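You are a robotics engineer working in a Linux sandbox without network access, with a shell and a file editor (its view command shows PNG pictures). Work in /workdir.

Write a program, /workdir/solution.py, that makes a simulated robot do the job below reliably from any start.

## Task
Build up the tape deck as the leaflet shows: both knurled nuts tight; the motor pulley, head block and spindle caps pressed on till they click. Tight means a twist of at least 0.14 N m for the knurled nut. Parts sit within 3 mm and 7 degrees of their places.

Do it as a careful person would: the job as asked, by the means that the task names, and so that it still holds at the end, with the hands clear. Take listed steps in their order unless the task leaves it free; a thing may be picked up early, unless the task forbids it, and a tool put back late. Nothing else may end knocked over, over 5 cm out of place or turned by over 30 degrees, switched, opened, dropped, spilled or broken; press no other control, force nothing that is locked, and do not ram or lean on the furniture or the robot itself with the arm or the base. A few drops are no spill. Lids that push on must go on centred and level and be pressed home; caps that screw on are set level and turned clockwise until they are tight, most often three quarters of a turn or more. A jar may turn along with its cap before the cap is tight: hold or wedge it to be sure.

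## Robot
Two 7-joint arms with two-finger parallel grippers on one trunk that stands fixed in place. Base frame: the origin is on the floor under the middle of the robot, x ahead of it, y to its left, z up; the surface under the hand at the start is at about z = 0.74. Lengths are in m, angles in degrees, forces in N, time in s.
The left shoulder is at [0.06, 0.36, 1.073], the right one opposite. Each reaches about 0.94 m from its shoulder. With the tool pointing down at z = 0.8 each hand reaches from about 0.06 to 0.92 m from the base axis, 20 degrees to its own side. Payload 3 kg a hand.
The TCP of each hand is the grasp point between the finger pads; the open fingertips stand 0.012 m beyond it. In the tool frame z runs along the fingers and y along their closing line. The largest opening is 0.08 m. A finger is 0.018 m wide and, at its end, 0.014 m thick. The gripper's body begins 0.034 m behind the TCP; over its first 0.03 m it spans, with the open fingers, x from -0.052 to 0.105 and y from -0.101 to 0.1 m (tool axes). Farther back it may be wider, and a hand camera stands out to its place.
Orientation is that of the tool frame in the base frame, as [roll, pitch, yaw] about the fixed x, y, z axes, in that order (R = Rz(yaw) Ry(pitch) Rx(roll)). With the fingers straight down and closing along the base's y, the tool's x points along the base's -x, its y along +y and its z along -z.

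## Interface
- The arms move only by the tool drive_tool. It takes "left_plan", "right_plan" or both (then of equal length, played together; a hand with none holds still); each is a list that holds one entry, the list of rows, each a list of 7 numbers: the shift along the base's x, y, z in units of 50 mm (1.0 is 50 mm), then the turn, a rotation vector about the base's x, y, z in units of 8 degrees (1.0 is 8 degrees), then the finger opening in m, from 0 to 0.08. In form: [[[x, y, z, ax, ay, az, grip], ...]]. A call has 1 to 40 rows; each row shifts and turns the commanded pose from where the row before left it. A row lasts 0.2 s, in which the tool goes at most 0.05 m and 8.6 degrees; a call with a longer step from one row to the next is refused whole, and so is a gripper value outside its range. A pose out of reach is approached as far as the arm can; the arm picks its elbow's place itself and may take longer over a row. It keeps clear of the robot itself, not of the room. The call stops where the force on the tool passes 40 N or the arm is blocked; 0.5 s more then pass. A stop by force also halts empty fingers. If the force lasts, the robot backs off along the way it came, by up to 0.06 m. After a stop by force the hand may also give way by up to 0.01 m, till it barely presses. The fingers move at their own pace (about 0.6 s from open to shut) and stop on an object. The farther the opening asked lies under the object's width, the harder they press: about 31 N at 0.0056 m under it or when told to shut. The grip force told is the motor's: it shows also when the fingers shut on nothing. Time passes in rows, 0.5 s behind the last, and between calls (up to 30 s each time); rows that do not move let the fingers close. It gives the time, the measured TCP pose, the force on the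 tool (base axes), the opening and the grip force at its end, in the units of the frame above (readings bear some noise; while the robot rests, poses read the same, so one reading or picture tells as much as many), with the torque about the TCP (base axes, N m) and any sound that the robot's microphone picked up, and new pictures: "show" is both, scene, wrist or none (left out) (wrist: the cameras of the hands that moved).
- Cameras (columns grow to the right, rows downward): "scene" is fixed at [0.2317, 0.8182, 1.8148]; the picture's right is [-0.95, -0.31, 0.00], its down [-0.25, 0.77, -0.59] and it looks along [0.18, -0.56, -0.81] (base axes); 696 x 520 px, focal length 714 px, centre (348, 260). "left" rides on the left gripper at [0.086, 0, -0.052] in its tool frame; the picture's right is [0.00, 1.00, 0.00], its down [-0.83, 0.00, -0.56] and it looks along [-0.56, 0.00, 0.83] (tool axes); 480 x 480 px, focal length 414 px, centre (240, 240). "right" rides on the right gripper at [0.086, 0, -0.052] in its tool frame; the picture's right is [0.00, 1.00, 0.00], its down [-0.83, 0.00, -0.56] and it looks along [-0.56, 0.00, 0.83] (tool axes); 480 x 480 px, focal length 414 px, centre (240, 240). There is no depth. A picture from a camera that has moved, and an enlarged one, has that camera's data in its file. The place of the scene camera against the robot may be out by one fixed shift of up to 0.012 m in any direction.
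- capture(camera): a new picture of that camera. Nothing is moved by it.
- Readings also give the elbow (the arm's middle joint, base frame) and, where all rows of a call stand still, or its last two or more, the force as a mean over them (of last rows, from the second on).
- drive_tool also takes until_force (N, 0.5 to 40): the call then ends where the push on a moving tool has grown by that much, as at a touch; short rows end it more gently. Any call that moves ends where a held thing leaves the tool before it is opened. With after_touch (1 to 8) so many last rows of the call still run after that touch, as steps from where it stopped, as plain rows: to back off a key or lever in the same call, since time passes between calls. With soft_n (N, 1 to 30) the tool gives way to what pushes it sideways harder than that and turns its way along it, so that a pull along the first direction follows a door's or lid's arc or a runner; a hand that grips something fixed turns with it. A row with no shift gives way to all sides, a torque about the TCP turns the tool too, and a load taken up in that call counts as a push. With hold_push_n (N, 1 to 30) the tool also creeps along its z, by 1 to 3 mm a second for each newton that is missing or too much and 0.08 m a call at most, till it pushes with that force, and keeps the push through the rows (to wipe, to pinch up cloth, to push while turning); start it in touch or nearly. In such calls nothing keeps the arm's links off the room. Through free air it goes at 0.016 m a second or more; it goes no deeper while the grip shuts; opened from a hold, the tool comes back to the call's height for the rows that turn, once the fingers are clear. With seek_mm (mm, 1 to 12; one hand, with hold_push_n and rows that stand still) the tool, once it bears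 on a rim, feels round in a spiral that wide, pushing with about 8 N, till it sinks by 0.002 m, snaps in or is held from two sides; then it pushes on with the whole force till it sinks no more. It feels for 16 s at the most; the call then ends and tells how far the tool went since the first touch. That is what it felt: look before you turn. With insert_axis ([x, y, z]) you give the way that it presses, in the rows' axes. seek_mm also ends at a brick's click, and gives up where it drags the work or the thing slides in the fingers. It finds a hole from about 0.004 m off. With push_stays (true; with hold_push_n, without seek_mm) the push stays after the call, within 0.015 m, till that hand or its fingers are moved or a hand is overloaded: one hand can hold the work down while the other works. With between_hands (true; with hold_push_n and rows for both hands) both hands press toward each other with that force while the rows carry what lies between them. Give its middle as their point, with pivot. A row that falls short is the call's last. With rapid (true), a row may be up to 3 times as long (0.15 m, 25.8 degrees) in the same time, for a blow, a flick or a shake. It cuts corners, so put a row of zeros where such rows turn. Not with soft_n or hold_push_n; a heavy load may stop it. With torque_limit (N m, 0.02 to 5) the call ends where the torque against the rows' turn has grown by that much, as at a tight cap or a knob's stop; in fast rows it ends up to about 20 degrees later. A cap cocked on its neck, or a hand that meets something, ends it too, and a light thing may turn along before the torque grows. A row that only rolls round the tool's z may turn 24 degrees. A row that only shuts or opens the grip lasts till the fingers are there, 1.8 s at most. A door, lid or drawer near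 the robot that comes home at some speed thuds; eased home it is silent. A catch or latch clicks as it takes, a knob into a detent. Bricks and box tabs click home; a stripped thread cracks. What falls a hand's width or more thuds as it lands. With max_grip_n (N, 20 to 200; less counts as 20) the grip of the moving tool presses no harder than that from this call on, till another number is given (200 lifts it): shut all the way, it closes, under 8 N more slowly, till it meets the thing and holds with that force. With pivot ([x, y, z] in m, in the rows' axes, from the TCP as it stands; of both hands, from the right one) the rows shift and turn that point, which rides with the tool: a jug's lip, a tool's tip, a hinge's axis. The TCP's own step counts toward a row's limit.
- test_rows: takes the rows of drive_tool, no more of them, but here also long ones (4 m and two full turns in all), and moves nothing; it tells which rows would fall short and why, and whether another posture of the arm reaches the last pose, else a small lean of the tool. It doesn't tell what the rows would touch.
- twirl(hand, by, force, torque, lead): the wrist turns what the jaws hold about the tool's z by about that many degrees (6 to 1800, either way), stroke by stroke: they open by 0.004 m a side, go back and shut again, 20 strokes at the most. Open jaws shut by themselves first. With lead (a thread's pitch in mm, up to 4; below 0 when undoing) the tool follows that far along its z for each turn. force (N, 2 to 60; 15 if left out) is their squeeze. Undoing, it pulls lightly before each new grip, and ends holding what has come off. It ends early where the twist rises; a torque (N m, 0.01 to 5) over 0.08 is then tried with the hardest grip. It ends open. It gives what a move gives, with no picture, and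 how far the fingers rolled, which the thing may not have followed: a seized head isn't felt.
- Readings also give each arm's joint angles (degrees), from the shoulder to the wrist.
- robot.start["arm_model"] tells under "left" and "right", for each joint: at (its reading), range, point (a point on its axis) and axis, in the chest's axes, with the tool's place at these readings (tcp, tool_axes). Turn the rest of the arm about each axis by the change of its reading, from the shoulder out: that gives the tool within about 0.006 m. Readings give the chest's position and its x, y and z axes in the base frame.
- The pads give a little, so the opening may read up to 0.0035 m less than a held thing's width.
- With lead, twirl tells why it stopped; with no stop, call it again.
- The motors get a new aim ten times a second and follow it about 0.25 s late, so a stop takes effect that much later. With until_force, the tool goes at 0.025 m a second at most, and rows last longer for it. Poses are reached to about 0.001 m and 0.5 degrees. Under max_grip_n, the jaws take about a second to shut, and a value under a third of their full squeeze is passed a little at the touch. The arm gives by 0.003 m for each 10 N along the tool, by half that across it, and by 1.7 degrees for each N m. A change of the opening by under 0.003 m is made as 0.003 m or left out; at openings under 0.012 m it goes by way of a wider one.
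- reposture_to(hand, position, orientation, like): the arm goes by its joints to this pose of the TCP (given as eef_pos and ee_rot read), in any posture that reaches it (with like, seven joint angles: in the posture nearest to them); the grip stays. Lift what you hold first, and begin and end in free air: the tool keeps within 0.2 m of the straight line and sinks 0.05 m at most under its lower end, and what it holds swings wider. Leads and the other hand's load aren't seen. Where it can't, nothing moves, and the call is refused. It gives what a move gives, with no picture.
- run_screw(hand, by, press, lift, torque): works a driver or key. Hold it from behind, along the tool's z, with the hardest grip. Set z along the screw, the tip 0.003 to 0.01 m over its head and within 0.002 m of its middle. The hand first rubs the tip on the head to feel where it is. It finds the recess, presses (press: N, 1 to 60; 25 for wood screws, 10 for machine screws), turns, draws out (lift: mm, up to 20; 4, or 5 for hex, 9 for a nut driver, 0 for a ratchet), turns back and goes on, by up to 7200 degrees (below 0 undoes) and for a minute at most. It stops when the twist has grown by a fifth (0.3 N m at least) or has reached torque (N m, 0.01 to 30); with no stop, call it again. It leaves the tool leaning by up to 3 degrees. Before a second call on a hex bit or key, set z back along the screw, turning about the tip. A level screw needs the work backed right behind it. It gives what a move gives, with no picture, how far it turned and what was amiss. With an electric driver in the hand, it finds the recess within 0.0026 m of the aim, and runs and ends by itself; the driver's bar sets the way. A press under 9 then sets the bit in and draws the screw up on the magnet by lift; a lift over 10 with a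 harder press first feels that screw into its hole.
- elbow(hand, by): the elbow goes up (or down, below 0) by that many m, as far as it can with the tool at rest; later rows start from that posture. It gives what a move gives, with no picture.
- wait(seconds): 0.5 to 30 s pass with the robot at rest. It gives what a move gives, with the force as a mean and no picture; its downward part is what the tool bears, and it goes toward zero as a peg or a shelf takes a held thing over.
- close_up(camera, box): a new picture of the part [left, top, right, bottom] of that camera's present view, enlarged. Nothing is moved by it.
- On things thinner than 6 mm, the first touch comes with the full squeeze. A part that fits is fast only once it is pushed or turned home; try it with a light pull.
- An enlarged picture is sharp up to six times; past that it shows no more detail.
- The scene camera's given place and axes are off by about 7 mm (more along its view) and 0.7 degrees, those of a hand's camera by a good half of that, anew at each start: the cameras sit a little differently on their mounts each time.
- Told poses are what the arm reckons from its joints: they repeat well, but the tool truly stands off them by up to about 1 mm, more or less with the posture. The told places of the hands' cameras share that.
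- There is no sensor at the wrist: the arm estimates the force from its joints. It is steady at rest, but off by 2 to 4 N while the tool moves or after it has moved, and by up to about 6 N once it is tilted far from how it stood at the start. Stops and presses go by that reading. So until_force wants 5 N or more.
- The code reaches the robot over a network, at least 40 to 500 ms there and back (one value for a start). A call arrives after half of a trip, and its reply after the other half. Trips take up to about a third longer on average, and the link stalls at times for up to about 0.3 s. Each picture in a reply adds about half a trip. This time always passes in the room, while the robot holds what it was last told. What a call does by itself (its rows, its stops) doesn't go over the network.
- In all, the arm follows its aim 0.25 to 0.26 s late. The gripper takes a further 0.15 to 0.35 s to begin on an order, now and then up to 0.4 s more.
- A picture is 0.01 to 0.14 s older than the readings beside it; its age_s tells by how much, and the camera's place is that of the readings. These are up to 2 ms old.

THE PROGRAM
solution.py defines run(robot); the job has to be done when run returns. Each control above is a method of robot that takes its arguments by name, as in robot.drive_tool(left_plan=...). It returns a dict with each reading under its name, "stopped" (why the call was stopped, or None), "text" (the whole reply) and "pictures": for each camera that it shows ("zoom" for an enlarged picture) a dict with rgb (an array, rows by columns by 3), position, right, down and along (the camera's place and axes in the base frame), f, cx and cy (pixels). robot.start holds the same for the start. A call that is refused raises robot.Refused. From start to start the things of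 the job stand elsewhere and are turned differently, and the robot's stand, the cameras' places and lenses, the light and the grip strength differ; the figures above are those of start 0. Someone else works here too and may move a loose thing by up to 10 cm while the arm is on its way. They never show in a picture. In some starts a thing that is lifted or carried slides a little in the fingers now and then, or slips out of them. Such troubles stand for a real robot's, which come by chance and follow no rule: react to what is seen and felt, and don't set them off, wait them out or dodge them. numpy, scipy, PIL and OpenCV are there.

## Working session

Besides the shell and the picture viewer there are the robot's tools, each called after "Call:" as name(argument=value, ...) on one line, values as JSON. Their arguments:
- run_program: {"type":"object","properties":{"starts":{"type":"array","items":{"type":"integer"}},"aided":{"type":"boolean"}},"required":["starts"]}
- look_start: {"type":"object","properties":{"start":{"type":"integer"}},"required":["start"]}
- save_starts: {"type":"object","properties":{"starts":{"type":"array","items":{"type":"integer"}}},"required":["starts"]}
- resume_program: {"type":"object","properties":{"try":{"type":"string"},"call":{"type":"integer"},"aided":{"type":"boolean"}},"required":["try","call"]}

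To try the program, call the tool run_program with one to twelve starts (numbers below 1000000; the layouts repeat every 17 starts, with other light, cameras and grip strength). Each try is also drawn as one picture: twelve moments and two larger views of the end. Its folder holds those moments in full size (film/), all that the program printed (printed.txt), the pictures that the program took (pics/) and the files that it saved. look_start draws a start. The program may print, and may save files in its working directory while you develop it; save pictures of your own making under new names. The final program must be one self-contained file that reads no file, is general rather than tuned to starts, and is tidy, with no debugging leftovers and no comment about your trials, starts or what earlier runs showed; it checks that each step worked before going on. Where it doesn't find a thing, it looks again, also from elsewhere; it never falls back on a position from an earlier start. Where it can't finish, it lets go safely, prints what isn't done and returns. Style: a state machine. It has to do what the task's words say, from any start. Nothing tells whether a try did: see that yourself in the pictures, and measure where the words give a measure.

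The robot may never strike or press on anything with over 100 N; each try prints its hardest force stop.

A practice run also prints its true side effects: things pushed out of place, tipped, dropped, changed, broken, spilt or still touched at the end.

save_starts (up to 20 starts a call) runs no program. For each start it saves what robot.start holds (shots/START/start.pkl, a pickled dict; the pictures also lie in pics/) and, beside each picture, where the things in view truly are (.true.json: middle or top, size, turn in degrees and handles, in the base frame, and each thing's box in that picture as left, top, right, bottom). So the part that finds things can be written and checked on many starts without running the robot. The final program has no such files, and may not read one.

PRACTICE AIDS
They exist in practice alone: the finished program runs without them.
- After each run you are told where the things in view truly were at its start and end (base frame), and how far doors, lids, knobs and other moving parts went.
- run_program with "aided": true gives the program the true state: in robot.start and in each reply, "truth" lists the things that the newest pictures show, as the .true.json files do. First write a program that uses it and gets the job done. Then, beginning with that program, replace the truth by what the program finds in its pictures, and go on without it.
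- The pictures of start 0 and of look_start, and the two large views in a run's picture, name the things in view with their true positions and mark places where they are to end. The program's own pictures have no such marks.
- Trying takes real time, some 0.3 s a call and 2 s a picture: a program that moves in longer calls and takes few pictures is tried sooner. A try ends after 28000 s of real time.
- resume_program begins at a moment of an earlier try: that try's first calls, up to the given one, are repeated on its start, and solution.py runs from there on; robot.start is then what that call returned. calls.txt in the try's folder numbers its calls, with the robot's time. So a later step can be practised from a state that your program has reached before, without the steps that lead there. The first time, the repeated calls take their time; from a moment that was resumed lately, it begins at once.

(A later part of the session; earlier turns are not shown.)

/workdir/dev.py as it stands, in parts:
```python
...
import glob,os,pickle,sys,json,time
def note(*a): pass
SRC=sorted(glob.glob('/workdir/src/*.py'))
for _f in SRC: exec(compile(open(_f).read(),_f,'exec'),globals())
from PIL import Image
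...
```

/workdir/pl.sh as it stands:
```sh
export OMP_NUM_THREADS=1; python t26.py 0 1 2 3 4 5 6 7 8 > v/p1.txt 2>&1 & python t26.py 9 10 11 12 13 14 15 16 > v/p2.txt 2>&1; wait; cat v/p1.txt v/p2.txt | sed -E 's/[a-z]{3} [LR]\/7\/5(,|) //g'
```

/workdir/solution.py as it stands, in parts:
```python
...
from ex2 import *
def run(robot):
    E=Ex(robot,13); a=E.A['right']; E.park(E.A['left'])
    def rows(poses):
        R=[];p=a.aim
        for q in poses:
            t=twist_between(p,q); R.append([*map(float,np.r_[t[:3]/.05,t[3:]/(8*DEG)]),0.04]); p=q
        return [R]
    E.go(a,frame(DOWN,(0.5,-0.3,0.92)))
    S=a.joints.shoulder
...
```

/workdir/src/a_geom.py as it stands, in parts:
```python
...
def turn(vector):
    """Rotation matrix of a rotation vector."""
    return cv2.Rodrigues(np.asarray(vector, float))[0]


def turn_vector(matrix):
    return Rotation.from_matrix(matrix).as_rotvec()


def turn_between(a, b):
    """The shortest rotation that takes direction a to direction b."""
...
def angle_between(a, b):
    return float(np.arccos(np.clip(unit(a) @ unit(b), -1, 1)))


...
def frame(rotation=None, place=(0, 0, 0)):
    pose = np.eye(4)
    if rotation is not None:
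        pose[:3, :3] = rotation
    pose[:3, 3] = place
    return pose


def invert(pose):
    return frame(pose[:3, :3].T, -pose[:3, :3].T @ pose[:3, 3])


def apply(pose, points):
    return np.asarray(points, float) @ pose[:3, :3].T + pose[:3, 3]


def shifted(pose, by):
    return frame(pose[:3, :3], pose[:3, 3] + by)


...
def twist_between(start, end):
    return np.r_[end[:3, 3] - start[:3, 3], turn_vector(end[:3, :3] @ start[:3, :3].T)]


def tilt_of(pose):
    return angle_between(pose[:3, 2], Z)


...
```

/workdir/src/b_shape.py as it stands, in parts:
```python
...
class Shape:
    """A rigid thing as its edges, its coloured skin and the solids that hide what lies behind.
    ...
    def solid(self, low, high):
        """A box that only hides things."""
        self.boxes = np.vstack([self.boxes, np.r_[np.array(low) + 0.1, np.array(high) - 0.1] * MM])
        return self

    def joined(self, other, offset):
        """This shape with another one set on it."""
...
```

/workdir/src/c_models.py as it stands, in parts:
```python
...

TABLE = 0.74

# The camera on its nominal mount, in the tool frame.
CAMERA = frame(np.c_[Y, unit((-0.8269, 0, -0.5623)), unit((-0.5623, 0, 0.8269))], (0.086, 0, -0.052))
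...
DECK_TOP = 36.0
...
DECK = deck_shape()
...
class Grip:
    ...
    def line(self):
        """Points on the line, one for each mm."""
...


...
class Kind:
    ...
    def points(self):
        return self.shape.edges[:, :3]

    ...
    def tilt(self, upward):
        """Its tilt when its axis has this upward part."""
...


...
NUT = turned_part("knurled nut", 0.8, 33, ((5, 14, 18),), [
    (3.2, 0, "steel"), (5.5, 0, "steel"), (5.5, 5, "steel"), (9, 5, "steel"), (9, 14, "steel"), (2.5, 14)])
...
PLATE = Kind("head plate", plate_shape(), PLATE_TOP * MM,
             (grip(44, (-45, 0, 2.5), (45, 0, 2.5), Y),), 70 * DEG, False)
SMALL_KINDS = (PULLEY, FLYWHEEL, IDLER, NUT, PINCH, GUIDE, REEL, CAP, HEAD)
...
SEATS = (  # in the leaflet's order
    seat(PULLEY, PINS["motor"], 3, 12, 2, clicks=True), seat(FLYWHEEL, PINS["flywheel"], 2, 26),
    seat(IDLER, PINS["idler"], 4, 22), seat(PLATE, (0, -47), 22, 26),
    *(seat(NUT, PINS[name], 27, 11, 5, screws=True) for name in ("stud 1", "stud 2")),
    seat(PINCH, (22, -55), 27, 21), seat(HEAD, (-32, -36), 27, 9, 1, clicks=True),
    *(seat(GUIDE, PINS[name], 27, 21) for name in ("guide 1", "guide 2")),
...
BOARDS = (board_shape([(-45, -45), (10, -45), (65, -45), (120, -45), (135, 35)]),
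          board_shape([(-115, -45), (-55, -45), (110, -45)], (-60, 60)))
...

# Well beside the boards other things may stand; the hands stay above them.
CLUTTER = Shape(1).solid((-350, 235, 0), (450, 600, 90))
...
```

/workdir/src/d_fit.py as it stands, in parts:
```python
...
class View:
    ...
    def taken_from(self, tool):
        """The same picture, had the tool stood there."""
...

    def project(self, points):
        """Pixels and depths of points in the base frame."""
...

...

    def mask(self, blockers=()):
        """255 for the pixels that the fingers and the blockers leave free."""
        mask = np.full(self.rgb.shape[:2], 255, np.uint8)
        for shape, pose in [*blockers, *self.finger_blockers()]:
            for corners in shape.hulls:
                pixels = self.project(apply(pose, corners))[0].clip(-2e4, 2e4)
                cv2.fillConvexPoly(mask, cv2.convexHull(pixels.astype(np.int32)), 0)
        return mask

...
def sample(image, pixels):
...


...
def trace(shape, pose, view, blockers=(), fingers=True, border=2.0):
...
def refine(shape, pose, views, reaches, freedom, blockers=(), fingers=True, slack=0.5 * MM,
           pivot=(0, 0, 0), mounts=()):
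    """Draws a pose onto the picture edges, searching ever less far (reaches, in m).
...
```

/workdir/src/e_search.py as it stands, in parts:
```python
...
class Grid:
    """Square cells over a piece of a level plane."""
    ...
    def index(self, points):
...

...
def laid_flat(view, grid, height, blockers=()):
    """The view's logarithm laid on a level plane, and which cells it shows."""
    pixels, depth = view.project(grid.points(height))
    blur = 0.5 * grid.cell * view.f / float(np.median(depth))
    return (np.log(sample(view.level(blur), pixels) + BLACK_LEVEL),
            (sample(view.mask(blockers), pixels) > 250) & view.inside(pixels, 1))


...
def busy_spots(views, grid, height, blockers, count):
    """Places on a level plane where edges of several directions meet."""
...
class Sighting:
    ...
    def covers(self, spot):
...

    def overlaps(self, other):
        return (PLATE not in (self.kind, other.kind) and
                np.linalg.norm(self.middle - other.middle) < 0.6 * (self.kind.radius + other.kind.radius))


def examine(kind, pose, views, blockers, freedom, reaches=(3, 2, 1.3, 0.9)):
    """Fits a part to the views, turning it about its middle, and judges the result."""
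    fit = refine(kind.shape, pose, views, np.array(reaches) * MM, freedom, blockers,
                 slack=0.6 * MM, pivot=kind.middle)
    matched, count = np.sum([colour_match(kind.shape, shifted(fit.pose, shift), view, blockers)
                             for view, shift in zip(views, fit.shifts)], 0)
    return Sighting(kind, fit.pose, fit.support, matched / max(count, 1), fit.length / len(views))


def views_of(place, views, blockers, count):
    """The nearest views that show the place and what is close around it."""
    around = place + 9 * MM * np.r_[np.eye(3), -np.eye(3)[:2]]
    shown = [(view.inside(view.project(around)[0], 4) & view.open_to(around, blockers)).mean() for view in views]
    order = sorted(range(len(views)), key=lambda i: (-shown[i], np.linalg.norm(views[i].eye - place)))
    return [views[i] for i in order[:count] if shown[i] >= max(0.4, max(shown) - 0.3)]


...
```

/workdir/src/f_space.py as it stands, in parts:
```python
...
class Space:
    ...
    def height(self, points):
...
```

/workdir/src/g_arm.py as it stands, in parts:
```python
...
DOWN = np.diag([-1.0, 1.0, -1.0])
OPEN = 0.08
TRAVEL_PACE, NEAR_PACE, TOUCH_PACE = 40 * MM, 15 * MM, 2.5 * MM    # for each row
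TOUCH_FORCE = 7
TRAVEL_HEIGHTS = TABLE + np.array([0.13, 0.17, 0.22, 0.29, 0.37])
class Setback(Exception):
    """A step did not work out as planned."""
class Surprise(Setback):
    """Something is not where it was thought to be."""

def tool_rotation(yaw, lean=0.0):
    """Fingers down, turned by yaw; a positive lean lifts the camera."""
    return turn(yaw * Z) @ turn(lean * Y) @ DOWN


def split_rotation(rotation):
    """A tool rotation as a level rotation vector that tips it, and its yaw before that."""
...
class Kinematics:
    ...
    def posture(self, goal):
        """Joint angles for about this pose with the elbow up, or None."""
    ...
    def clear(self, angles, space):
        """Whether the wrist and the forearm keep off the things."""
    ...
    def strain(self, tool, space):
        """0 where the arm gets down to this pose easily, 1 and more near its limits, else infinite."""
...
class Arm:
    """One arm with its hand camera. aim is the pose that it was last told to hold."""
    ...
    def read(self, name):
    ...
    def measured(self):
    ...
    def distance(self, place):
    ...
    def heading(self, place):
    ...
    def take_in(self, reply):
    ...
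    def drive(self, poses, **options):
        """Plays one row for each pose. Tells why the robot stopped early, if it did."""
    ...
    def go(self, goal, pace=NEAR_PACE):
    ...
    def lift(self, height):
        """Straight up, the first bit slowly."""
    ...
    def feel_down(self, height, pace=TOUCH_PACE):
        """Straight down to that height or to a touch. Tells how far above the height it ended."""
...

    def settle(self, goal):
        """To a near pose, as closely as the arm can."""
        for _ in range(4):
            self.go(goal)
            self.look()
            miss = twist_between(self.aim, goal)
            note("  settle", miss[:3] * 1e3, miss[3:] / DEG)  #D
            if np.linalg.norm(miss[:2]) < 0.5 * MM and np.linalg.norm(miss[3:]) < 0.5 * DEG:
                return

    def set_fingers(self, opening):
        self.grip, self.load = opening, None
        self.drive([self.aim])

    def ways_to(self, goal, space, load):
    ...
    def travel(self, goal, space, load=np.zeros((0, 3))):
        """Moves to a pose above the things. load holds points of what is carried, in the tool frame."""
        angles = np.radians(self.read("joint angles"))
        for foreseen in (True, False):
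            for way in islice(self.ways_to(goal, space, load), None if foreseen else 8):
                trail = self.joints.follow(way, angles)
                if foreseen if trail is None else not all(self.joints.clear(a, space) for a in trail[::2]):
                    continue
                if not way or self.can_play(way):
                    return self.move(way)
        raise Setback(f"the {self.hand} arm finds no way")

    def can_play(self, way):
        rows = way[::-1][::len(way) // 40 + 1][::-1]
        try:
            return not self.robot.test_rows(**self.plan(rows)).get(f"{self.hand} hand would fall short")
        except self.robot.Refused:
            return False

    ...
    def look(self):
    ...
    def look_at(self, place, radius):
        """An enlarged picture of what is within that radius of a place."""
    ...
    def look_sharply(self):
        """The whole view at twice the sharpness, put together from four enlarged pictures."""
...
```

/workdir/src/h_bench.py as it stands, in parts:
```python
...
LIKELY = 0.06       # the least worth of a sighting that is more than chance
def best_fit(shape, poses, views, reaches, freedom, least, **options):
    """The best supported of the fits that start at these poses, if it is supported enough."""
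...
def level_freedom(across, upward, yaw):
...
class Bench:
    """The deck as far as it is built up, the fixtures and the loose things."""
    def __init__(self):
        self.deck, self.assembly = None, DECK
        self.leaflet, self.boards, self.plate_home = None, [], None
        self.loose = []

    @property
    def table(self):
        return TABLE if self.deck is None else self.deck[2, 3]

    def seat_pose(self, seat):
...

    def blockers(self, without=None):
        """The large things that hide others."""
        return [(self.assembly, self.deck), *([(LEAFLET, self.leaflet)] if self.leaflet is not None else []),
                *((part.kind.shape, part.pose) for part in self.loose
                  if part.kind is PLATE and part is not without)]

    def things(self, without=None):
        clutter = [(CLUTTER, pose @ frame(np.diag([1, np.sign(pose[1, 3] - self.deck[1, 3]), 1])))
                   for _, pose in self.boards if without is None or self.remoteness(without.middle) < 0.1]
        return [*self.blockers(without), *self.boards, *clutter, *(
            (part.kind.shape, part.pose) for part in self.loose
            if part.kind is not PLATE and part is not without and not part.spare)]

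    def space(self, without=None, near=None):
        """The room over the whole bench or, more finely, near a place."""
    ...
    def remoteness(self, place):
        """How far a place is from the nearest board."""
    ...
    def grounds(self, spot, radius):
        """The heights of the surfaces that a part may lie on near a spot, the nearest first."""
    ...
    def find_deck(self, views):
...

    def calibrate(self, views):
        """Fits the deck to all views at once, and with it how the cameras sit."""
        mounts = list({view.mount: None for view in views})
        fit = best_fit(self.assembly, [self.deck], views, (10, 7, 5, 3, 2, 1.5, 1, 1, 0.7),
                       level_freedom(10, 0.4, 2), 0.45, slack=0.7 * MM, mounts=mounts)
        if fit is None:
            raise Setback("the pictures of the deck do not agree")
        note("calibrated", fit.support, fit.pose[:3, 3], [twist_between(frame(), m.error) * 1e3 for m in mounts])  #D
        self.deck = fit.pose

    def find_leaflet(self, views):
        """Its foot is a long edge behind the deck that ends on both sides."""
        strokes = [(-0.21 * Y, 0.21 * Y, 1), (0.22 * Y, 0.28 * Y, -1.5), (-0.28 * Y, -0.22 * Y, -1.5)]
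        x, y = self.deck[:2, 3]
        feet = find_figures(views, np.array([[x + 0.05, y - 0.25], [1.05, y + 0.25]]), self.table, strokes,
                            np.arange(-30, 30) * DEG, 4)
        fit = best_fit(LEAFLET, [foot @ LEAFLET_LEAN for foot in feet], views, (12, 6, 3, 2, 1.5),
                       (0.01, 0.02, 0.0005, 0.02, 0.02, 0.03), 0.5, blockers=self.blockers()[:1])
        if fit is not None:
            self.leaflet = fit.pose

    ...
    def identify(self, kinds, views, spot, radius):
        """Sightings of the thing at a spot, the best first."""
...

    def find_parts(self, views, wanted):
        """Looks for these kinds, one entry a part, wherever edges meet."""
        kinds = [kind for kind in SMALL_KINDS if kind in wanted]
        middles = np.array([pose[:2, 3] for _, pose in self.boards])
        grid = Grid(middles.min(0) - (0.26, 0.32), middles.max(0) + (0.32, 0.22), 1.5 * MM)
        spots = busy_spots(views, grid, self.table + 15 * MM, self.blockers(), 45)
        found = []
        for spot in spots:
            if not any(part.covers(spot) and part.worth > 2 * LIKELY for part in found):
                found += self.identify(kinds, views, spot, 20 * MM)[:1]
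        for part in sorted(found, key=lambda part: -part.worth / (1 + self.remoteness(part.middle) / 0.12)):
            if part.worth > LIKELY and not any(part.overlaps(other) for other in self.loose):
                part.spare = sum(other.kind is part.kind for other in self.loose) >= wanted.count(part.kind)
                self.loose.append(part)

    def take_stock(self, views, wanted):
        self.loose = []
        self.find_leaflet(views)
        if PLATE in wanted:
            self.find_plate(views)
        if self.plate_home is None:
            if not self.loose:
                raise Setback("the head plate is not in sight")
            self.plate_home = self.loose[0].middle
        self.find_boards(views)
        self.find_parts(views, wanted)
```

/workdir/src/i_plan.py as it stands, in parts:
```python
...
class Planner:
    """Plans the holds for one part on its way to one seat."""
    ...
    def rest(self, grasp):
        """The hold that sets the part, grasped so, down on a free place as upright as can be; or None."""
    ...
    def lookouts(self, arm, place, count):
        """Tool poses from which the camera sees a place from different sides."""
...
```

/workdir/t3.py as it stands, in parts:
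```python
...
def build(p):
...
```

```bash
cd /workdir && cat > src/j_job.py <<'E'
# ---------------------------------------------------------------- the job

PATIENCE = 14           # setbacks for one seat
HOVER = 40 * MM
IN_PLACE = 2 * MM       # how far above its seat a part may end
TWIST = 0.2             # N m, with a margin over what is asked
SURVEY_HEIGHT = TABLE + 0.43
SURVEY_LANES = {"left": (0.38, 0.14), "right": (-0.33, -0.10)}
SURVEY_SWINGS = np.array([0, 60, -60]) * DEG


class State(Enum):
    SURVEY = auto()
    CHOOSE = auto()
    INSPECT = auto()
    PICK = auto()
    SET_DOWN = auto()
    FIT = auto()
    PRESS = auto()
    RELEASE = auto()
    CHECK = auto()
    PUSH = auto()
    TIGHTEN = auto()
    REVIEW = auto()
    RECOVER = auto()
    LEAVE = auto()
    END = auto()


def camera_at(place, yaw, lean):
    """The tool pose that brings the camera to a place."""
    rotation = tool_rotation(yaw, lean)
    return frame(rotation, place - rotation @ CAMERA[:3, 3])


def survey_poses(hand, swing):
    outer, inner = SURVEY_LANES[hand]
    return [camera_at(np.array([x, y, SURVEY_HEIGHT]), swing, lean * DEG)
            for x, y, lean in ((0.4, outer, 34), (0.56, outer, 17), (0.56, inner, 17), (0.4, inner, 34))]


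class Job:
    """The state machine. Each state is the method of its name, which returns the next state."""

    def __init__(self, robot):
        self.robot, self.bench = robot, Bench()
        self.arms = [Arm(robot, hand) for hand in HANDS]
        self.arm = self.arms[0]
        self.todo = list(SEATS)
        self.surveys, self.reviews, self.stale, self.calibrated = 0, 0, True, False
        self.begin_seat()

    def begin_seat(self):
        self.part = None        # the loose part that is meant for the seat
        self.grasp = None       # how the fingers hold it
        self.placing = None     # the hold that brings it onto the seat, once it is on its way down
        self.target = None      # the seat's pose, as the hand over it sees it
        self.fastened = False
        self.failed, self.setbacks, self.moves = [], 0, 0

    @property
    def seat(self):
        return self.todo[0]

    def run(self):
        state = State.SURVEY
        while state is not State.END:
            note("%s t=%.0f" % (state.name, max(arm.reply["time"] for arm in self.arms)), self.todo and self.seat.kind.name)  #D
            checkpoint(self, state)  #D
            try:
                state = getattr(self, state.name.lower())()
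            except (Setback, self.robot.Refused) as trouble:
                print(f"{state.name.lower()}: {trouble}")
                note("TROUBLE", trouble)  #D
                self.setbacks += 1
                self.stale |= isinstance(trouble, Surprise)
                state = State.RECOVER if self.setbacks <= PATIENCE else State.LEAVE

    # Helpers

    def use(self, arm):
        """Gets the other arm out of the way of this one."""
        for other in self.arms:
            if other is not arm:
                other.park(self.bench.space())
        self.arm = arm
        return arm

    def planner(self):
        return Planner(self.bench, self.arms, self.part, self.seat, self.failed)

    def views_from(self, arm, tools):
        """Sharp views from those of the poses that the arm gets to."""
        self.use(arm)
        arm.grip, space, views = OPEN, self.bench.space(), []
        for tool in tools:
            if np.isfinite(arm.joints.strain(tool, space)) and arm.try_travel(tool, space):
                views.append(arm.look_sharply())
        return views

    def around_deck(self, arm, distance):
        """Tool poses from which the camera sees the whole deck from several sides."""
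        middle = apply(self.bench.deck, DECK_TOP * MM * Z)
        rotations = [tool_rotation(arm.heading(middle) + swing * DEG) for swing in (-65, 0, 65)]
        return [frame(rotation, middle - rotation @ apply(CAMERA, distance * Z)) for rotation in rotations]

    def carry(self, goal, space):
        self.arm.travel(goal, space, apply(self.grasp.held, self.part.kind.points[::3]))

    def weigh_up(self, doubt):
        """Measures how the part sits in the fingers; doubt is in mm along the tool's axes."""
        kind, held = self.part.kind, self.grasp.held
        view = self.arm.look_at(apply(self.arm.aim @ held, kind.middle), kind.radius + 10 * MM)
        seen = locate(kind, held, view.taken_from(frame()), (), np.r_[np.array(doubt) * MM, np.array([1, 5, 1]) * DEG])
        note("  held", seen.support, seen.colour, twist_between(held, seen.pose)[:3] * 1e3, twist_between(held, seen.pose)[3:] / DEG, "at", seen.pose[:3, 3] * 1e3)  #D
        show("held", view.taken_from(frame()), kind.shape, seen.pose)  #D
        if seen.support > 0.4:
            self.grasp = replace(self.grasp, held=seen.pose)
        return seen.support > 0.4

    def sight_seat(self, blockers=()):
        """Finds the deck and with it the seat anew, free of the errors of the arm's posture."""
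        view = self.arm.look()
        deck = self.bench.deck_in(view, blockers)
        self.target = deck @ frame(None, self.seat.place)
        return deck

    def let_go(self, opening, rise):
        self.arm.set_fingers(opening)
        self.grasp = None
        self.arm.lift(self.arm.aim[2, 3] + rise)

    # States

    def survey(self):
        """Looks over the whole bench with both hands, each time from another side."""
        swing = SURVEY_SWINGS[self.surveys % len(SURVEY_SWINGS)]
        self.surveys += 1
        views = [view for arm in self.arms for view in self.views_from(arm, survey_poses(arm.hand, swing))]
        self.bench.find_deck(views)
        if not self.calibrated:
            views += [view for arm in self.arms[::-1] for view in self.views_from(arm, self.around_deck(arm, 0.36))]
        self.bench.calibrate(views, [] if self.calibrated else [arm.mount for arm in self.arms])
        self.calibrated = True
        self.bench.take_stock(views, [seat.kind for seat in self.todo])
        note("  stock", [(p.kind.name, p.middle, int(p.tilt / DEG), int(p.worth * 1e3), p.spare) for p in self.bench.loose])  #D
        self.stale = False
        return State.CHOOSE

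    def choose(self):
        if not self.todo:
            return State.REVIEW
        place = self.bench.seat_pose(self.seat)[:3, 3]
        self.part = min((part for part in self.bench.loose if part.kind is self.seat.kind),
                        key=lambda part: (part.spare, np.linalg.norm(part.middle - place)), default=None)
        if self.part is None:
            raise Surprise(f"no {self.seat.kind.name} is in sight")
        return State.INSPECT

    def inspect(self):
        """Looks at the part from close by, from more sides till it is plain how it lies."""
        part, planner = self.part, self.planner()
        arm = self.use(min(self.arms, key=lambda arm: arm.distance(part.middle)))
        arm.grip, views, seen = OPEN, [], None
        for tool in planner.lookouts(arm, part.middle, 4):
            if arm.try_travel(tool, self.bench.space()):
                views.append(arm.look_at(part.middle, part.kind.radius + 30 * MM))
            if len(views) > 1:
                seen, plain = self.bench.look_closer(part, views)
                if plain:
                    break
        if seen is None or seen.kind is not part.kind:
            self.bench.blanks.append(part)
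            raise Surprise(f"the {part.kind.name} is not where it was seen")
        part.pose, part.spare = self.bench.steadied(seen, views), False
        return State.PICK

    def pick(self):
        part, planner = self.part, self.planner()
        grasp = planner.pick()
        note("  grasp", grasp.arm.hand, "lean", np.arcsin(grasp.tool[2, 0]) / DEG, "yaw", split_rotation(grasp.tool[:3, :3])[1] / DEG, "w", grasp.width, grasp.opening, "held", grasp.held[:3, 3] * 1e3, "v", grasp.value)  #D
        arm = self.use(grasp.arm)
        arm.grip = grasp.opening
        self.failed.append(grasp.tool)
        arm.travel(shifted(grasp.tool, HOVER * Z), self.bench.space())
        view = arm.look_at(part.middle, part.kind.radius + 15 * MM)
        seen = locate(part.kind, part.pose, view, self.bench.blockers(without=part), level_freedom(2, 0.5, 2))
        note("  hover", seen.support, seen.colour, (seen.middle - part.middle) * 1e3)  #D
        show("hover", view, part.kind.shape, seen.pose)  #D
        if seen.support < 0.45 or seen.colour < 0.4:
            raise Setback(f"the {part.kind.name} has moved")
        tool = seen.pose @ invert(part.pose) @ grasp.tool
        arm.go(shifted(tool, HOVER * Z))
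        if arm.feel_down(tool[2, 3], 4 * MM) > 2.5 * MM:
            raise Setback(f"the fingers met something beside the {part.kind.name}")
        arm.grasp(grasp.width)
        arm.look()
        missed = (invert(arm.aim) @ tool)[:3, 3] * (1, 0, 1)
        self.grasp = replace(grasp, held=shifted(grasp.held, missed))
        self.weigh_up((1.5, 1, 0.6))
        arm.lift(arm.aim[2, 3] + HOVER)
        self.failed.pop()
        return State.FIT

    def set_down(self):
        """Puts the part down where and how it can be taken better."""
        planner, arm = self.planner(), self.arm
        hold = planner.rest(self.grasp) or replace(self.grasp, tool=shifted(self.grasp.tool, MM * Z))
        note("  rest", "lean", np.arcsin(hold.tool[2, 0]) / DEG, "yaw", split_rotation(hold.tool[:3, :3])[1] / DEG, hold.tool[:3, 3], "tilt", tilt_of(hold.tool @ hold.held) / DEG)  #D
        self.failed.append(hold.tool)
        self.carry(shifted(hold.tool, 20 * MM * Z), planner.space)
        arm.settle(shifted(hold.tool, 20 * MM * Z), 1.5 * MM)
        if arm.feel_down(hold.tool[2, 3] - 0.5 * MM) > 7 * MM:
            raise Surprise("something lies where the part was to be set down")
        self.failed.pop()
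        self.part.pose = arm.aim @ self.grasp.held
        self.let_go(hold.opening, HOVER)
        self.moves += 1
        if self.moves > 3:
            raise Setback(f"the {self.part.kind.name} is hard to stand up")
        return State.SURVEY if self.stale else State.INSPECT

    def fit(self):
        """Brings the part over its seat and lowers it onto its pins, feeling for them if it catches."""
        planner, arm, seat = self.planner(), self.arm, self.seat
        hold = planner.fit(self.grasp)
        if hold is None:
            return State.SET_DOWN
        self.failed.append(hold.tool)
        self.carry(shifted(hold.tool, (seat.rise + 30 * MM) * Z), planner.space)
        self.weigh_up((0.5, 0.3, 3))
        if angle_between(self.grasp.held[:3, 2], -Z) > ASKEW:
            return State.SET_DOWN
        self.sight_seat([(seat.kind.shape, arm.aim @ self.grasp.held)])
        seated = self.target @ invert(self.bench.seat_pose(seat)) @ hold.tool @ hold.held
        arm.settle(shifted(seated @ invert(self.grasp.held), (seat.rise + 3 * MM) * Z), 0.5 * MM)
        self.placing, arm.clicked = hold, False
        for attempt in range(4):
            home = (seated @ invert(self.grasp.held))[2, 3]
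            proud = arm.feel_down(home - 1.5 * MM) - 1.5 * MM
            note("  proud", proud * 1e3, "xy", (arm.measured - seated @ invert(self.grasp.held))[:2, 3] * 1e3)  #D
            if proud < seat.rest + IN_PLACE:
                self.failed.pop()
                return State.PRESS if seat.clicks else State.RELEASE
            if attempt % 2:
                self.weigh_up((0.5, 0.3, 3))
            else:
                arm.drive([arm.aim] * 2, hold_push_n=6, seek_mm=3)
        raise Setback(f"the {seat.kind.name} does not go onto its seat")

    def press(self):
        self.fastened = self.arm.press()
        return State.RELEASE

    def release(self):
        self.let_go(self.placing.opening, HOVER + 10 * MM)
        return State.CHECK

    def check(self):
        """Sees whether the part is on its seat, and how far down."""
        arm, seat = self.arm, self.seat
        expected = self.bench.seat_pose(seat) @ frame(None, (0, 0, 0 if self.fastened else seat.rest))
        deck = self.sight_seat([(seat.kind.shape, expected)])
        expected = deck @ invert(self.bench.deck) @ expected
        view = arm.look_at(apply(expected, seat.kind.middle), seat.kind.radius + 12 * MM)
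        seen = locate(seat.kind, expected, view, [(self.bench.assembly, deck)],
                      np.r_[0.3 * MM, 0.3 * MM, 3 * MM, 2 * DEG, 2 * DEG, 1 * DEG])
        self.proud = seen.pose[2, 3] - self.target[2, 3]
        note("  check", seen.support, seen.colour, twist_between(self.target, seen.pose)[:3] * 1e3, tilt_of(seen.pose) / DEG)  #D
        show("check", view, seat.kind.shape, seen.pose)  #D
        if seen.support < 0.45 or seen.colour < 0.4:
            self.placing, self.fastened = None, False
            raise Surprise(f"the {seat.kind.name} is not on its seat")
        if seat.screws and not (self.fastened and self.proud < IN_PLACE):
            return State.TIGHTEN
        if seat.clicks and not self.fastened or self.proud > IN_PLACE:
            return State.PUSH
        if self.part in self.bench.loose:
            self.bench.loose.remove(self.part)
        self.todo.pop(0)
        self.bench.build_up([seat for seat in SEATS if seat not in self.todo])
        self.begin_seat()
        return State.SURVEY if self.stale and self.todo else State.CHOOSE

    def over_seat(self, height):
        """The upright tool pose, turned as the hand is now, with the TCP so far above the part's top."""
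        yaw = split_rotation(self.arm.aim[:3, :3])[1]
        return frame(tool_rotation(yaw), self.target[:3, 3] + (self.proud + self.seat.kind.height + height) * Z)

    def push(self):
        """Presses a part that is not yet home with the shut fingertips."""
        arm, tool = self.arm, self.over_seat(12 * MM)
        arm.set_fingers(0.0)
        arm.settle(shifted(tool, 5 * MM * Z), MM)
        arm.feel_down(tool[2, 3] - 4 * MM, MM)
        arm.clicked = False
        self.fastened = arm.press() or self.proud < 0.5 * self.seat.rest
        arm.lift(tool[2, 3] + HOVER)
        arm.set_fingers(self.placing.opening)
        raise Setback(f"the {self.seat.kind.name} needed another push")

    def tighten(self):
        arm, tool = self.arm, self.over_seat(1.5 * MM)
        arm.set_fingers(2 * NUT.radius + 12 * MM)
        arm.settle(shifted(tool, 14 * MM * Z), 0.5 * MM)
        if arm.feel_down(tool[2, 3]) > 2.5 * MM:
            raise Setback("the fingers do not get round the nut")
        self.moves += 1
        self.fastened = arm.screw_down(TWIST)
        self.let_go(2 * NUT.radius + 12 * MM, HOVER)
        if self.moves > 4:
            raise Setback("the nut is slow to get tight")
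        return State.CHECK

    def review(self):
        """Looks over the finished deck; what is not on its seat is to be done again."""
        self.reviews += 1
        views = self.views_from(self.arm, self.around_deck(self.arm, 0.3))
        self.todo = self.bench.empty_seats(views)
        if not self.todo or self.reviews > 1:
            return State.LEAVE
        self.bench.build_up([seat for seat in SEATS if seat not in self.todo])
        return State.SURVEY

    def recover(self):
        """Gets the hand clear and goes on from what is known."""
        arm = self.arm
        if arm.load is None:
            self.grasp = None
            arm.set_fingers(min(max(arm.grip, arm.opening + 6 * MM), OPEN))
        if self.placing is not None and arm.load is None:
            arm.lift(self.placing.tool[2, 3] + HOVER + 10 * MM)
            return State.CHECK
        self.placing = None
        arm.lift(TRAVEL_HEIGHTS[0])
        if arm.load is not None:
            return State.SET_DOWN if self.stale or self.setbacks % 3 == 0 else State.FIT
        return State.SURVEY if self.stale or self.part is None else State.INSPECT

    def leave(self):
        """Lets go of whatever is held, takes the hands away and tells what is not done."""
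        steps = [self.set_down] * (self.arm.load is not None) + [
            partial(arm.park, self.bench.space()) for arm in self.arms]
        for step in steps:
            try:
                step()
            except (Setback, self.robot.Refused) as trouble:
                print(f"leave: {trouble}")
        print("Not done: " + ", ".join(seat.kind.name for seat in self.todo) if self.todo
              else "The tape deck is built up.")
        return State.END


def run(robot):
    job = Job(robot)
    if resume(job, robot): return  #D
    job.run()
E
python - <<'E'
s=open('/workdir/src/g_arm.py').read()
s=s.replace('''TRAVEL_PACE, NEAR_PACE, TOUCH_PACE = 40 * MM, 15 * MM, 2.5 * MM    # for each row''','''TRAVEL_PACE, NEAR_PACE, TOUCH_PACE = 40 * MM, 15 * MM, 1.8 * MM    # for each row''')
s=s.replace('''    def settle(self, goal):
        """To a near pose, as closely as the arm can."""
        for _ in range(4):
            self.go(goal)
            self.look()
            miss = twist_between(self.aim, goal)
            note("  settle", miss[:3] * 1e3, miss[3:] / DEG)  #D
            if np.linalg.norm(miss[:2]) < 0.5 * MM and np.linalg.norm(miss[3:]) < 0.5 * DEG:
                return

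    def set_fingers(self, opening):
        self.grip, self.load = opening, None
        self.drive([self.aim])
''','''    def settle(self, goal, tolerance):
        """To a near pose, correcting what the arm misses it by."""
        for _ in range(4):
            self.go(goal)
            self.look()
            miss = twist_between(self.aim, goal)
            note("  settle", miss[:3] * 1e3, miss[3:] / DEG)  #D
            if np.linalg.norm(miss[:2]) < tolerance and np.linalg.norm(miss[3:]) < tolerance / MM * DEG:
                return

    def set_fingers(self, opening):
        self.grip, self.load = opening, None
        self.drive([self.aim])

    def grasp(self, width):
        self.set_fingers(0.0)
        note("  grasped", self.opening, self.read("grasp_force"))  #D
        if not -3 * MM < self.opening - width < 1.5 * MM:
            self.set_fingers(min(max(self.opening, width) + 8 * MM, OPEN))
            raise Setback("the fingers did not shut on the part as meant")
        self.load = self.opening

    def press(self):
        """Pushes along the fingers, ever harder, till it clicks. Tells whether it did."""
        for force in (16, 23, 30, 30):
            if not self.clicked:
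                self.drive([self.aim] * 6, hold_push_n=force)
                note("  press", force, self.read("ft_force"), self.measured[2, 3])  #D
        return self.clicked

    def screw_down(self, twist):
        """Turns the nut between the fingers clockwise. Tells whether it took that twist."""
        for _ in range(2):
            reply = self.robot.twirl(hand=self.hand, by=1440, force=30, torque=twist, lead=0.8)
            stopped = self.take_in(reply)
            note("  twirl", reply["text"][:600])  #D
            self.aim = self.measured
            if stopped:
                return "torque asked for" in stopped
        return False
''')
s=s.replace('''    def can_play(self, way):''','''    def try_travel(self, goal, space):
        try:
            self.travel(goal, space)
        except NoWay:
            return False
        return True

    def park(self, space):
        home = frame(DOWN, (0.38, self.side * 0.58, TABLE + 0.4))
        if np.linalg.norm(home[:3, 3] - self.aim[:3, 3]) > 30 * MM:
            self.travel(home, space)

    def can_play(self, way):''')
s=s.replace('''        raise Setback(f"the {self.hand} arm finds no way")''','''        raise NoWay(f"the {self.hand} arm finds no way")''')
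s=s.replace('''def tool_rotation(''','''class NoWay(Setback):
    """The arm cannot get to a pose."""


def tool_rotation(''',1)
open('/workdir/src/g_arm.py','w').write(s)

s=open('/workdir/src/e_search.py').read()
s=s.replace('''def examine(kind, pose, views, blockers, freedom, reaches=(3, 2, 1.3, 0.9)):
    """Fits a part to the views, turning it about its middle, and judges the result."""
    fit = refine(kind.shape, pose, views, np.array(reaches) * MM, freedom, blockers,
                 slack=0.6 * MM, pivot=kind.middle)
''','''def examine(kind, pose, views, blockers, freedom, reaches=(3, 2, 1.3, 0.9), slack=0.6 * MM):
    """Fits a part to the views, turning it about its middle, and judges the result."""
    fit = refine(kind.shape, pose, views, np.array(reaches) * MM, freedom, blockers,
                 slack=slack, pivot=kind.middle)
''')
s=s.replace('''def views_of(''','''def locate(kind, pose, view, blockers, freedom):
    """Where one view has a part that is near this pose."""
    return max((examine(kind, pose, [view], blockers, freedom, reaches, 0.05 * MM)
                for reaches in ((1.5, 1, 0.7, 0.5), (5, 3.5, 2.5, 1.5, 1, 0.7, 0.5))), key=lambda seen: seen.support)


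def views_of(''')
s=s.replace("(sample(view.mask(blockers), pixels) > 250)","(sample(view.mask(blockers, height), pixels) > 250)")
s=s.replace('''    def overlaps(self, other):''','''    def is_like(self, other):
        """Whether both are of one kind in about one attitude."""
        turned = self.pose[:3, :3].T @ other.pose[:3, :3]
        return self.kind is other.kind and (self.kind.tilt(turned[2, 2]) if self.kind.round
                                            else np.linalg.norm(turn_vector(turned))) < 20 * DEG

    def overlaps(self, other):''')
open('/workdir/src/e_search.py','w').write(s)

s=open('/workdir/src/d_fit.py').read()
s=s.replace('''    def mask(self, blockers=()):
        """255 for the pixels that the fingers and the blockers leave free."""
''','''    def mask(self, blockers, height):
        """255 for the pixels that the fingers and the blockers leave free above that height."""
''')
s=s.replace('''            for corners in shape.hulls:
                pixels = self.project(apply(pose, corners))[0].clip(-2e4, 2e4)
                cv2.fillConvexPoly(mask, cv2.convexHull(pixels.astype(np.int32)), 0)
''','''            for corners in (apply(pose, hull) for hull in shape.hulls):
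                if corners[:, 2].max() > height:
                    pixels = self.project(corners)[0].clip(-2e4, 2e4)
                    cv2.fillConvexPoly(mask, cv2.convexHull(pixels.astype(np.int32)), 0)
''')
open('/workdir/src/d_fit.py','w').write(s)

s=open('/workdir/src/c_models.py').read()
s=s.replace("TABLE = 0.74\n","TABLE = 0.7407      # as the arms reckon it, which sag a little\n")
open('/workdir/src/c_models.py','w').write(s)

s=open('/workdir/src/h_bench.py').read()
s=s.replace('''        self.loose = []

    @property
    def table''','''        self.loose = []
        self.blanks = []        # sightings that a closer look did not bear out

    @property
    def table''')
s=s.replace('''    def blockers(self, without=None):''','''    def build_up(self, seats):
        self.assembly = DECK
        for seat in seats:
            self.assembly = self.assembly.joined(seat.kind.shape, seat.place)

    def blockers(self, without=None):''')
s=s.replace('''    def things(self, without=None):
''','''    def things(self, without=None):
        if not self.boards:
            return [(UNSEEN, frame(None, TABLE * Z))]
''')
s=s.replace('''    def calibrate(self, views):
        """Fits the deck to all views at once, and with it how the cameras sit."""
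        mounts = list({view.mount: None for view in views})
''','''    def calibrate(self, views, mounts):
        """Fits the deck to all views at once, and with it how these cameras sit."""
''')
s=s.replace('''    def find_leaflet(self''','''    def deck_in(self, view, blockers):
        """The deck's pose as one view has it."""
        fit = best_fit(self.assembly, [self.deck], [view], (4, 3, 2, 1.5, 1, 0.7), level_freedom(2, 0.6, 0.4),
                       0.4, blockers=blockers, slack=0.05 * MM)
        if fit is None:
            raise Surprise("the deck is not where it was")
        note("  deck", fit.support, fit.length, twist_between(self.deck, fit.pose)[[0, 1, 2, 5]] * 1e3)  #D
        show("deck", view, self.assembly, fit.pose)  #D
        return fit.pose

    def empty_seats(self, views):
        """The seats in sight on which no view has their part."""
        empty = []
        for seat in SEATS:
            others = Bench()
            others.build_up(other for other in SEATS if other is not seat)
            pose, blockers = self.seat_pose(seat), [(others.assembly, self.deck)]
            sightings = [locate(seat.kind, pose, view, blockers, level_freedom(1.5, 0.5, 1)) for view in views]
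            note("  review", seat.kind.name, [(seen.support, seen.colour, seen.length) for seen in sightings])  #D
            sightings = [seen for seen in sightings if seen.length > 20 * MM]
            if sightings and not any(seen.support > 0.4 and seen.colour > 0.3 for seen in sightings):
                empty.append(seat)
        return empty

    def find_leaflet(self''')
s=s.replace('''    def find_parts(self''','''    def look_closer(self, part, views):
        """What close views show near a part, if anything, and whether that is beyond doubt."""
        if part.kind is PLATE:
            sightings = sorted((examine(PLATE, part.pose @ frame(turn(yaw * Z)), views, self.blockers(without=part),
                                        (0.01, 0.01, 0.006, 0.1, 0.1, 0.1), (7, 5, 3, 2, 1))
                                for yaw in (0, np.pi)), key=lambda seen: -seen.worth)
        else:
            sightings = self.identify(SMALL_KINDS, views, part.middle, 18 * MM)
        note("  closer", len(views), [(s.kind.name[:6], int(s.tilt / DEG), int(s.worth * 1e3)) for s in sightings[:7]])  #D
        if not sightings or sightings[0].worth < LIKELY:
            return None, True
        best = sightings[0]
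        return best, all(other.is_like(best) or other.worth < 0.9 * best.worth for other in sightings)

    def steadied(self, part, views):
        """The part's pose, fitted finely: stood square if it nearly does, and on what bears it."""
        kind, blockers = part.kind, self.blockers(without=part)
        blockers = [(shape, pose) for shape, pose in blockers if shape is not kind.shape]
        freedom = np.r_[np.full(3, 2 * MM), np.full(3, 8 * DEG)]
        pose = examine(kind, part.pose, views, blockers, freedom, (1.5, 1, 0.7, 0.5)).pose
        note("  fine", apply(pose, kind.middle) * 1e3, pose[:3, 2], "low", (apply(pose, kind.points)[:, 2].min() - self.table) * 1e3)  #D
        middle, rotation = apply(pose, kind.middle), pose[:3, :3]
        for axis in (rotation.T[2:] if kind.round else rotation.T):
            if abs(axis[2]) > np.cos(5 * DEG):
                rotation, freedom[3:5] = turn_between(axis, np.sign(axis[2]) * Z) @ rotation, 1e-4
        pose = frame(rotation, middle - rotation @ kind.middle)
        gaps = np.array(self.grounds(middle, kind.radius)) - apply(pose, kind.points)[:, 2].min()
        if np.abs(gaps).min() < 2.5 * MM:
            pose, freedom[2] = shifted(pose, gaps[np.abs(gaps).argmin()] * Z), 0.05 * MM
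        pose = examine(kind, pose, views, blockers, freedom, (1.5, 1, 0.7, 0.5)).pose
        for view in views: show("inspect", view, kind.shape, pose)  #D
        return pose

    def find_parts(self''')
i=s.index("        spots = busy_spots("); j=s.index("    def take_stock")
s=s[:i]+'''        spots = busy_spots(views, grid, self.table + 15 * MM, self.blockers(), 45)
        if self.plate_home is not None and thorough:
            spots += [spot for top in (DECK_TOP, DECK_TOP + 27) for spot in busy_spots(
                views, Grid(self.deck[:2, 3] - 0.16, self.deck[:2, 3] + 0.16, 1.5 * MM),
                self.table + (top + 8) * MM, self.blockers(), 12)
                if abs(self.grounds(spot, 0)[0] - self.table - top * MM) < MM]
        found = []
        for spot in spots:
            if not any(part.covers(spot) and part.worth > 2 * LIKELY for part in found):
                found += self.identify(kinds, views, spot, 20 * MM)[:1]
        for part in sorted(found, key=self.credit, reverse=True):
            if part.worth > LIKELY and not any(part.overlaps(other) for other in self.loose):
                part.spare = sum(other.kind is part.kind for other in self.loose) >= wanted.count(part.kind)
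                self.loose.append(part)

    def credit(self, part):
        """A sighting's worth, less for a far one and for one that came to nothing before."""
        blanks = sum(blank.kind is part.kind and blank.covers(part.middle) for blank in self.blanks)
        return part.worth / (1 + self.remoteness(part.middle) / 0.12) / (1 + blanks)

'''+s[j:]
s=s.replace('''    def find_parts(self, views, wanted):
        """Looks for these kinds, one entry a part, wherever edges meet."""''','''    def find_parts(self, views, wanted, thorough):
        """Looks for these kinds, one entry a part, wherever edges meet; if thorough, on the deck too."""''')
s=s.replace("if self.plate_home is not None and thorough:","if thorough:")
s=s.replace('''        self.loose = []
        self.find_leaflet(views)''','''        self.loose, again = [], bool(self.boards)
        self.find_leaflet(views)''')
s=s.replace("        self.find_parts(views, wanted)\n","        self.find_parts(views, wanted, thorough=again)\n")
open('/workdir/src/h_bench.py','w').write(s)
s=open('/workdir/src/c_models.py').read()
s=s.replace('''# Well beside the boards''','''# Till the bench is known, the hands stay above this.
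UNSEEN = Shape(1).solid((200, -700, 0), (760, 700, 150)).solid((760, -700, 0), (1200, 700, 280))

# Well beside the boards''')
open('/workdir/src/c_models.py','w').write(s)
E
cat > devhooks.py <<'E'
# dev-only hooks, inserted after the imports by build.py dev
import pickle as _pickle, os as _os, time as _time
np.set_printoptions(precision=3, suppress=True, linewidth=250, legacy='1.25')
_log = open('log.txt', 'a', buffering=1); _N = [0, 0]; _ROBOT = []
def _fmt(a):
    if isinstance(a, (float, np.floating)): return '%.4g' % a
    if isinstance(a, (list, tuple)): return '(' + ' '.join(map(_fmt, a)) + ')'
    return str(a)
def note(*a): _log.write(' '.join(map(_fmt, a)) + '\n')
def show(tag, view, shape, pose):
    im = view.rgb.copy(); t = trace(shape, pose, view)
    for p, n in zip(t.pixels, t.normals):
        d = np.array([n[1], -n[0]]) * 1.5
        cv2.line(im, tuple(((p - d) * 16).astype(int)), tuple(((p + d) * 16).astype(int)), (0, 255, 0), 1, cv2.LINE_AA, 4)
    _N[0] += 1; _os.makedirs('o', exist_ok=True); cv2.imwrite('o/%03d_%s.jpg' % (_N[0], tag), im[..., ::-1]); note('    pic', _N[0], tag)
    _pickle.dump(dict(png=cv2.imencode('.png', view.rgb)[1], f=view.f, middle=view.middle, told=view.told, error=view.mount.error, opening=view.opening, pose=pose, kind=next((k.name for k in (*SMALL_KINDS, PLATE) if k.shape is shape), 'deck')), open('o/%03d.pkl' % _N[0], 'wb'))
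def _named():
    return {**{k.name: k for k in (*SMALL_KINDS, PLATE)}, **{'seat%d' % i: s for i, s in enumerate(SEATS)}, 'b0': BOARDS[0], 'b1': BOARDS[1], 'DECK': DECK}
class _Counter:
    def __init__(s, robot): s.r = robot; s.start = robot.start; s.Refused = robot.Refused
    def __getattr__(s, name):
        def call(**k):
            _N[1] += 1
            return getattr(s.r, name)(**k)
        return call
class _P(_pickle.Pickler):
    def persistent_id(s, o):
        if isinstance(o, _Counter): return 'robot'
        if isinstance(o, type) and o.__module__ == __name__: return 'class:' + o.__name__
        return s.names.get(id(o))
class _U(_pickle.Unpickler):
    def persistent_load(s, n): return _ROBOT[0] if n == 'robot' else globals()[n[6:]] if n.startswith('class:') else _named()[n]
def checkpoint(job, state):
    _os.makedirs('ck', exist_ok=True); note('    call', _N[1], 'cpu %.0f' % _time.process_time())
    d = dict(job.__dict__); b = d['bench'] = copy(job.bench); b.assembly = None
    for a in job.arms: a.joints._postures.clear(); a.reply = {k: v for k, v in a.reply.items() if k != 'pictures'}
    p = _P(open('ck/%04d_%s.pkl' % (_N[1], state.name), 'wb')); p.names = {id(v): k for k, v in _named().items()}; p.dump(d)
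def load_checkpoint(path, job):
    job.__dict__.update(_U(open(path, 'rb')).load()); job.bench.build_up([s for s in SEATS if s not in job.todo])
def run(robot):
    _ROBOT.append(_Counter(robot))
    if 'arm_model' in robot.start: return _run(_ROBOT[0])
    path = open('/workdir/resume.txt').read().strip(); job = Job.__new__(Job); load_checkpoint(path, job)
    _N[1] = int(path.split('/')[-1][:4]); job.run(State[path.split('/')[-1][5:-4]])
E
python - <<'E'
s=open('/workdir/src/j_job.py').read()
s=s.replace('''    def run(self):
        state = State.SURVEY
        while''','''    def run(self, state=State.SURVEY):
        while''')
s=s.replace('''    job = Job(robot)
    if resume(job, robot): return  #D
    job.run()
''','''    Job(robot).run()
''')
open('/workdir/src/j_job.py','w').write(s)
s=open('/workdir/dev.py').read()
s=s.replace("def note(*a): pass\n","def note(*a): pass\nshow=checkpoint=note\n")
open('/workdir/dev.py','w').write(s)
E
cat > build.py <<'E'
import glob,sys,re
dev=len(sys.argv)>1
text='\n\n\n'.join(open(f).read().strip('\n') for f in sorted(glob.glob('/workdir/src/*.py')))+'\n'
if dev: text=text.replace('def run(robot):','def _run(robot):')+'\n\n'+open('/workdir/devhooks.py').read()
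else: text=''.join(l for l in text.splitlines(True) if not l.rstrip().endswith('#D'))
compile(text,'solution.py','exec'); open('/workdir/solution.py','w').write(text); print(len(text.splitlines()),'lines')
E
python build.py dev; python -m pyflakes solution.py 2>&1 | head
```

```text
2327 lines
python3.13: No module named pyflakes
```

```bash
cd /workdir && python - <<'E'
s=open('devhooks.py').read()
s=s.replace("        if isinstance(o, _Counter): return 'robot'\n","        if isinstance(o, _Counter): return 'robot'\n        if isinstance(o, np.ndarray) and o.shape == (480, 480, 3): return 'blank'\n")
s=s.replace("'DECK': DECK}","'DECK': DECK, 'blank': np.zeros((480, 480, 3), np.uint8)}")
open('devhooks.py','w').write(s)
E
python build.py dev; df -h /workdir | tail -1
```

```text
2328 lines
/dev/vda        252G  2.7G   79G   4% /
```

Call:
run_program(starts=[39])

```text
start 39: the program ran to its end; ended at 1243 s after 778 calls; force stops 0; side effects: none; picture: runs/018_start39/film.png
truly, at the start (base frame, m): tape deck middle [0.575, 0.081, 0.785], turned 153.0 degrees; brass flywheel middle [0.438, -0.115, 0.773], turned 4.0 degrees; idler wheel middle [0.441, -0.176, 0.76], turned -95.0 degrees; reel table middle [0.526, -0.129, 0.763], turned -108.0 degrees; guide roller middle [0.548, -0.198, 0.759], turned -76.0 degrees; reel table middle [0.564, -0.251, 0.763], turned -85.0 degrees; guide roller middle [0.728, -0.103, 0.759], turned 3.0 degrees; head plate middle [0.565, 0.381, 0.775], turned 0.0 degrees; pinch roller middle [0.579, 0.328, 0.759], turned 155.0 degrees; motor pulley middle [0.685, -0.181, 0.758], turned 76.0 degrees; spindle cap middle [0.616, -0.181, 0.758], turned 131.0 degrees; spindle cap middle [0.579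, -0.197, 0.758], turned 77.0 degrees; head block middle [0.708, 0.371, 0.76], turned 177.0 degrees; knurled nut middle [0.495, 0.264, 0.757], turned 119.0 degrees; knurled nut middle [0.691, 0.291, 0.757], turned -67.0 degrees; wheel board middle [0.59, -0.17, 0.748], turned -90.0 degrees
truly, at the end (base frame, m): tape deck middle [0.575, 0.081, 0.785], turned 152.0 degrees; brass flywheel middle [0.574, 0.126, 0.801], turned 16.0 degrees; idler wheel middle [0.553, 0.085, 0.79], turned -52.0 degrees; reel table middle [0.625, -0.004, 0.807], turned 172.0 degrees; guide roller middle [0.476, 0.136, 0.812], turned 7.0 degrees; reel table middle [0.476, 0.073, 0.807], turned -73.0 degrees; head plate middle [0.598, 0.123, 0.811], turned 153.0 degrees; pinch roller middle [0.581, 0.141, 0.812], turned 167.0 degrees; motor pulley middle [0.54, 0.062, 0.791], turned 27.0 degrees; spindle cap middle [0.476, 0.073, 0.828], turned 138.0 degrees; head block middle [0.622, 0.101, 0.814], turned 153.0 degrees; knurled nut middle [0.521, 0.163, 0.81], turned 144.0 degrees
release: the left arm did not get through: out of reach
release: the right arm did not get through: out of reach
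survey: the deck is not in sight
The tape deck is built up.
```

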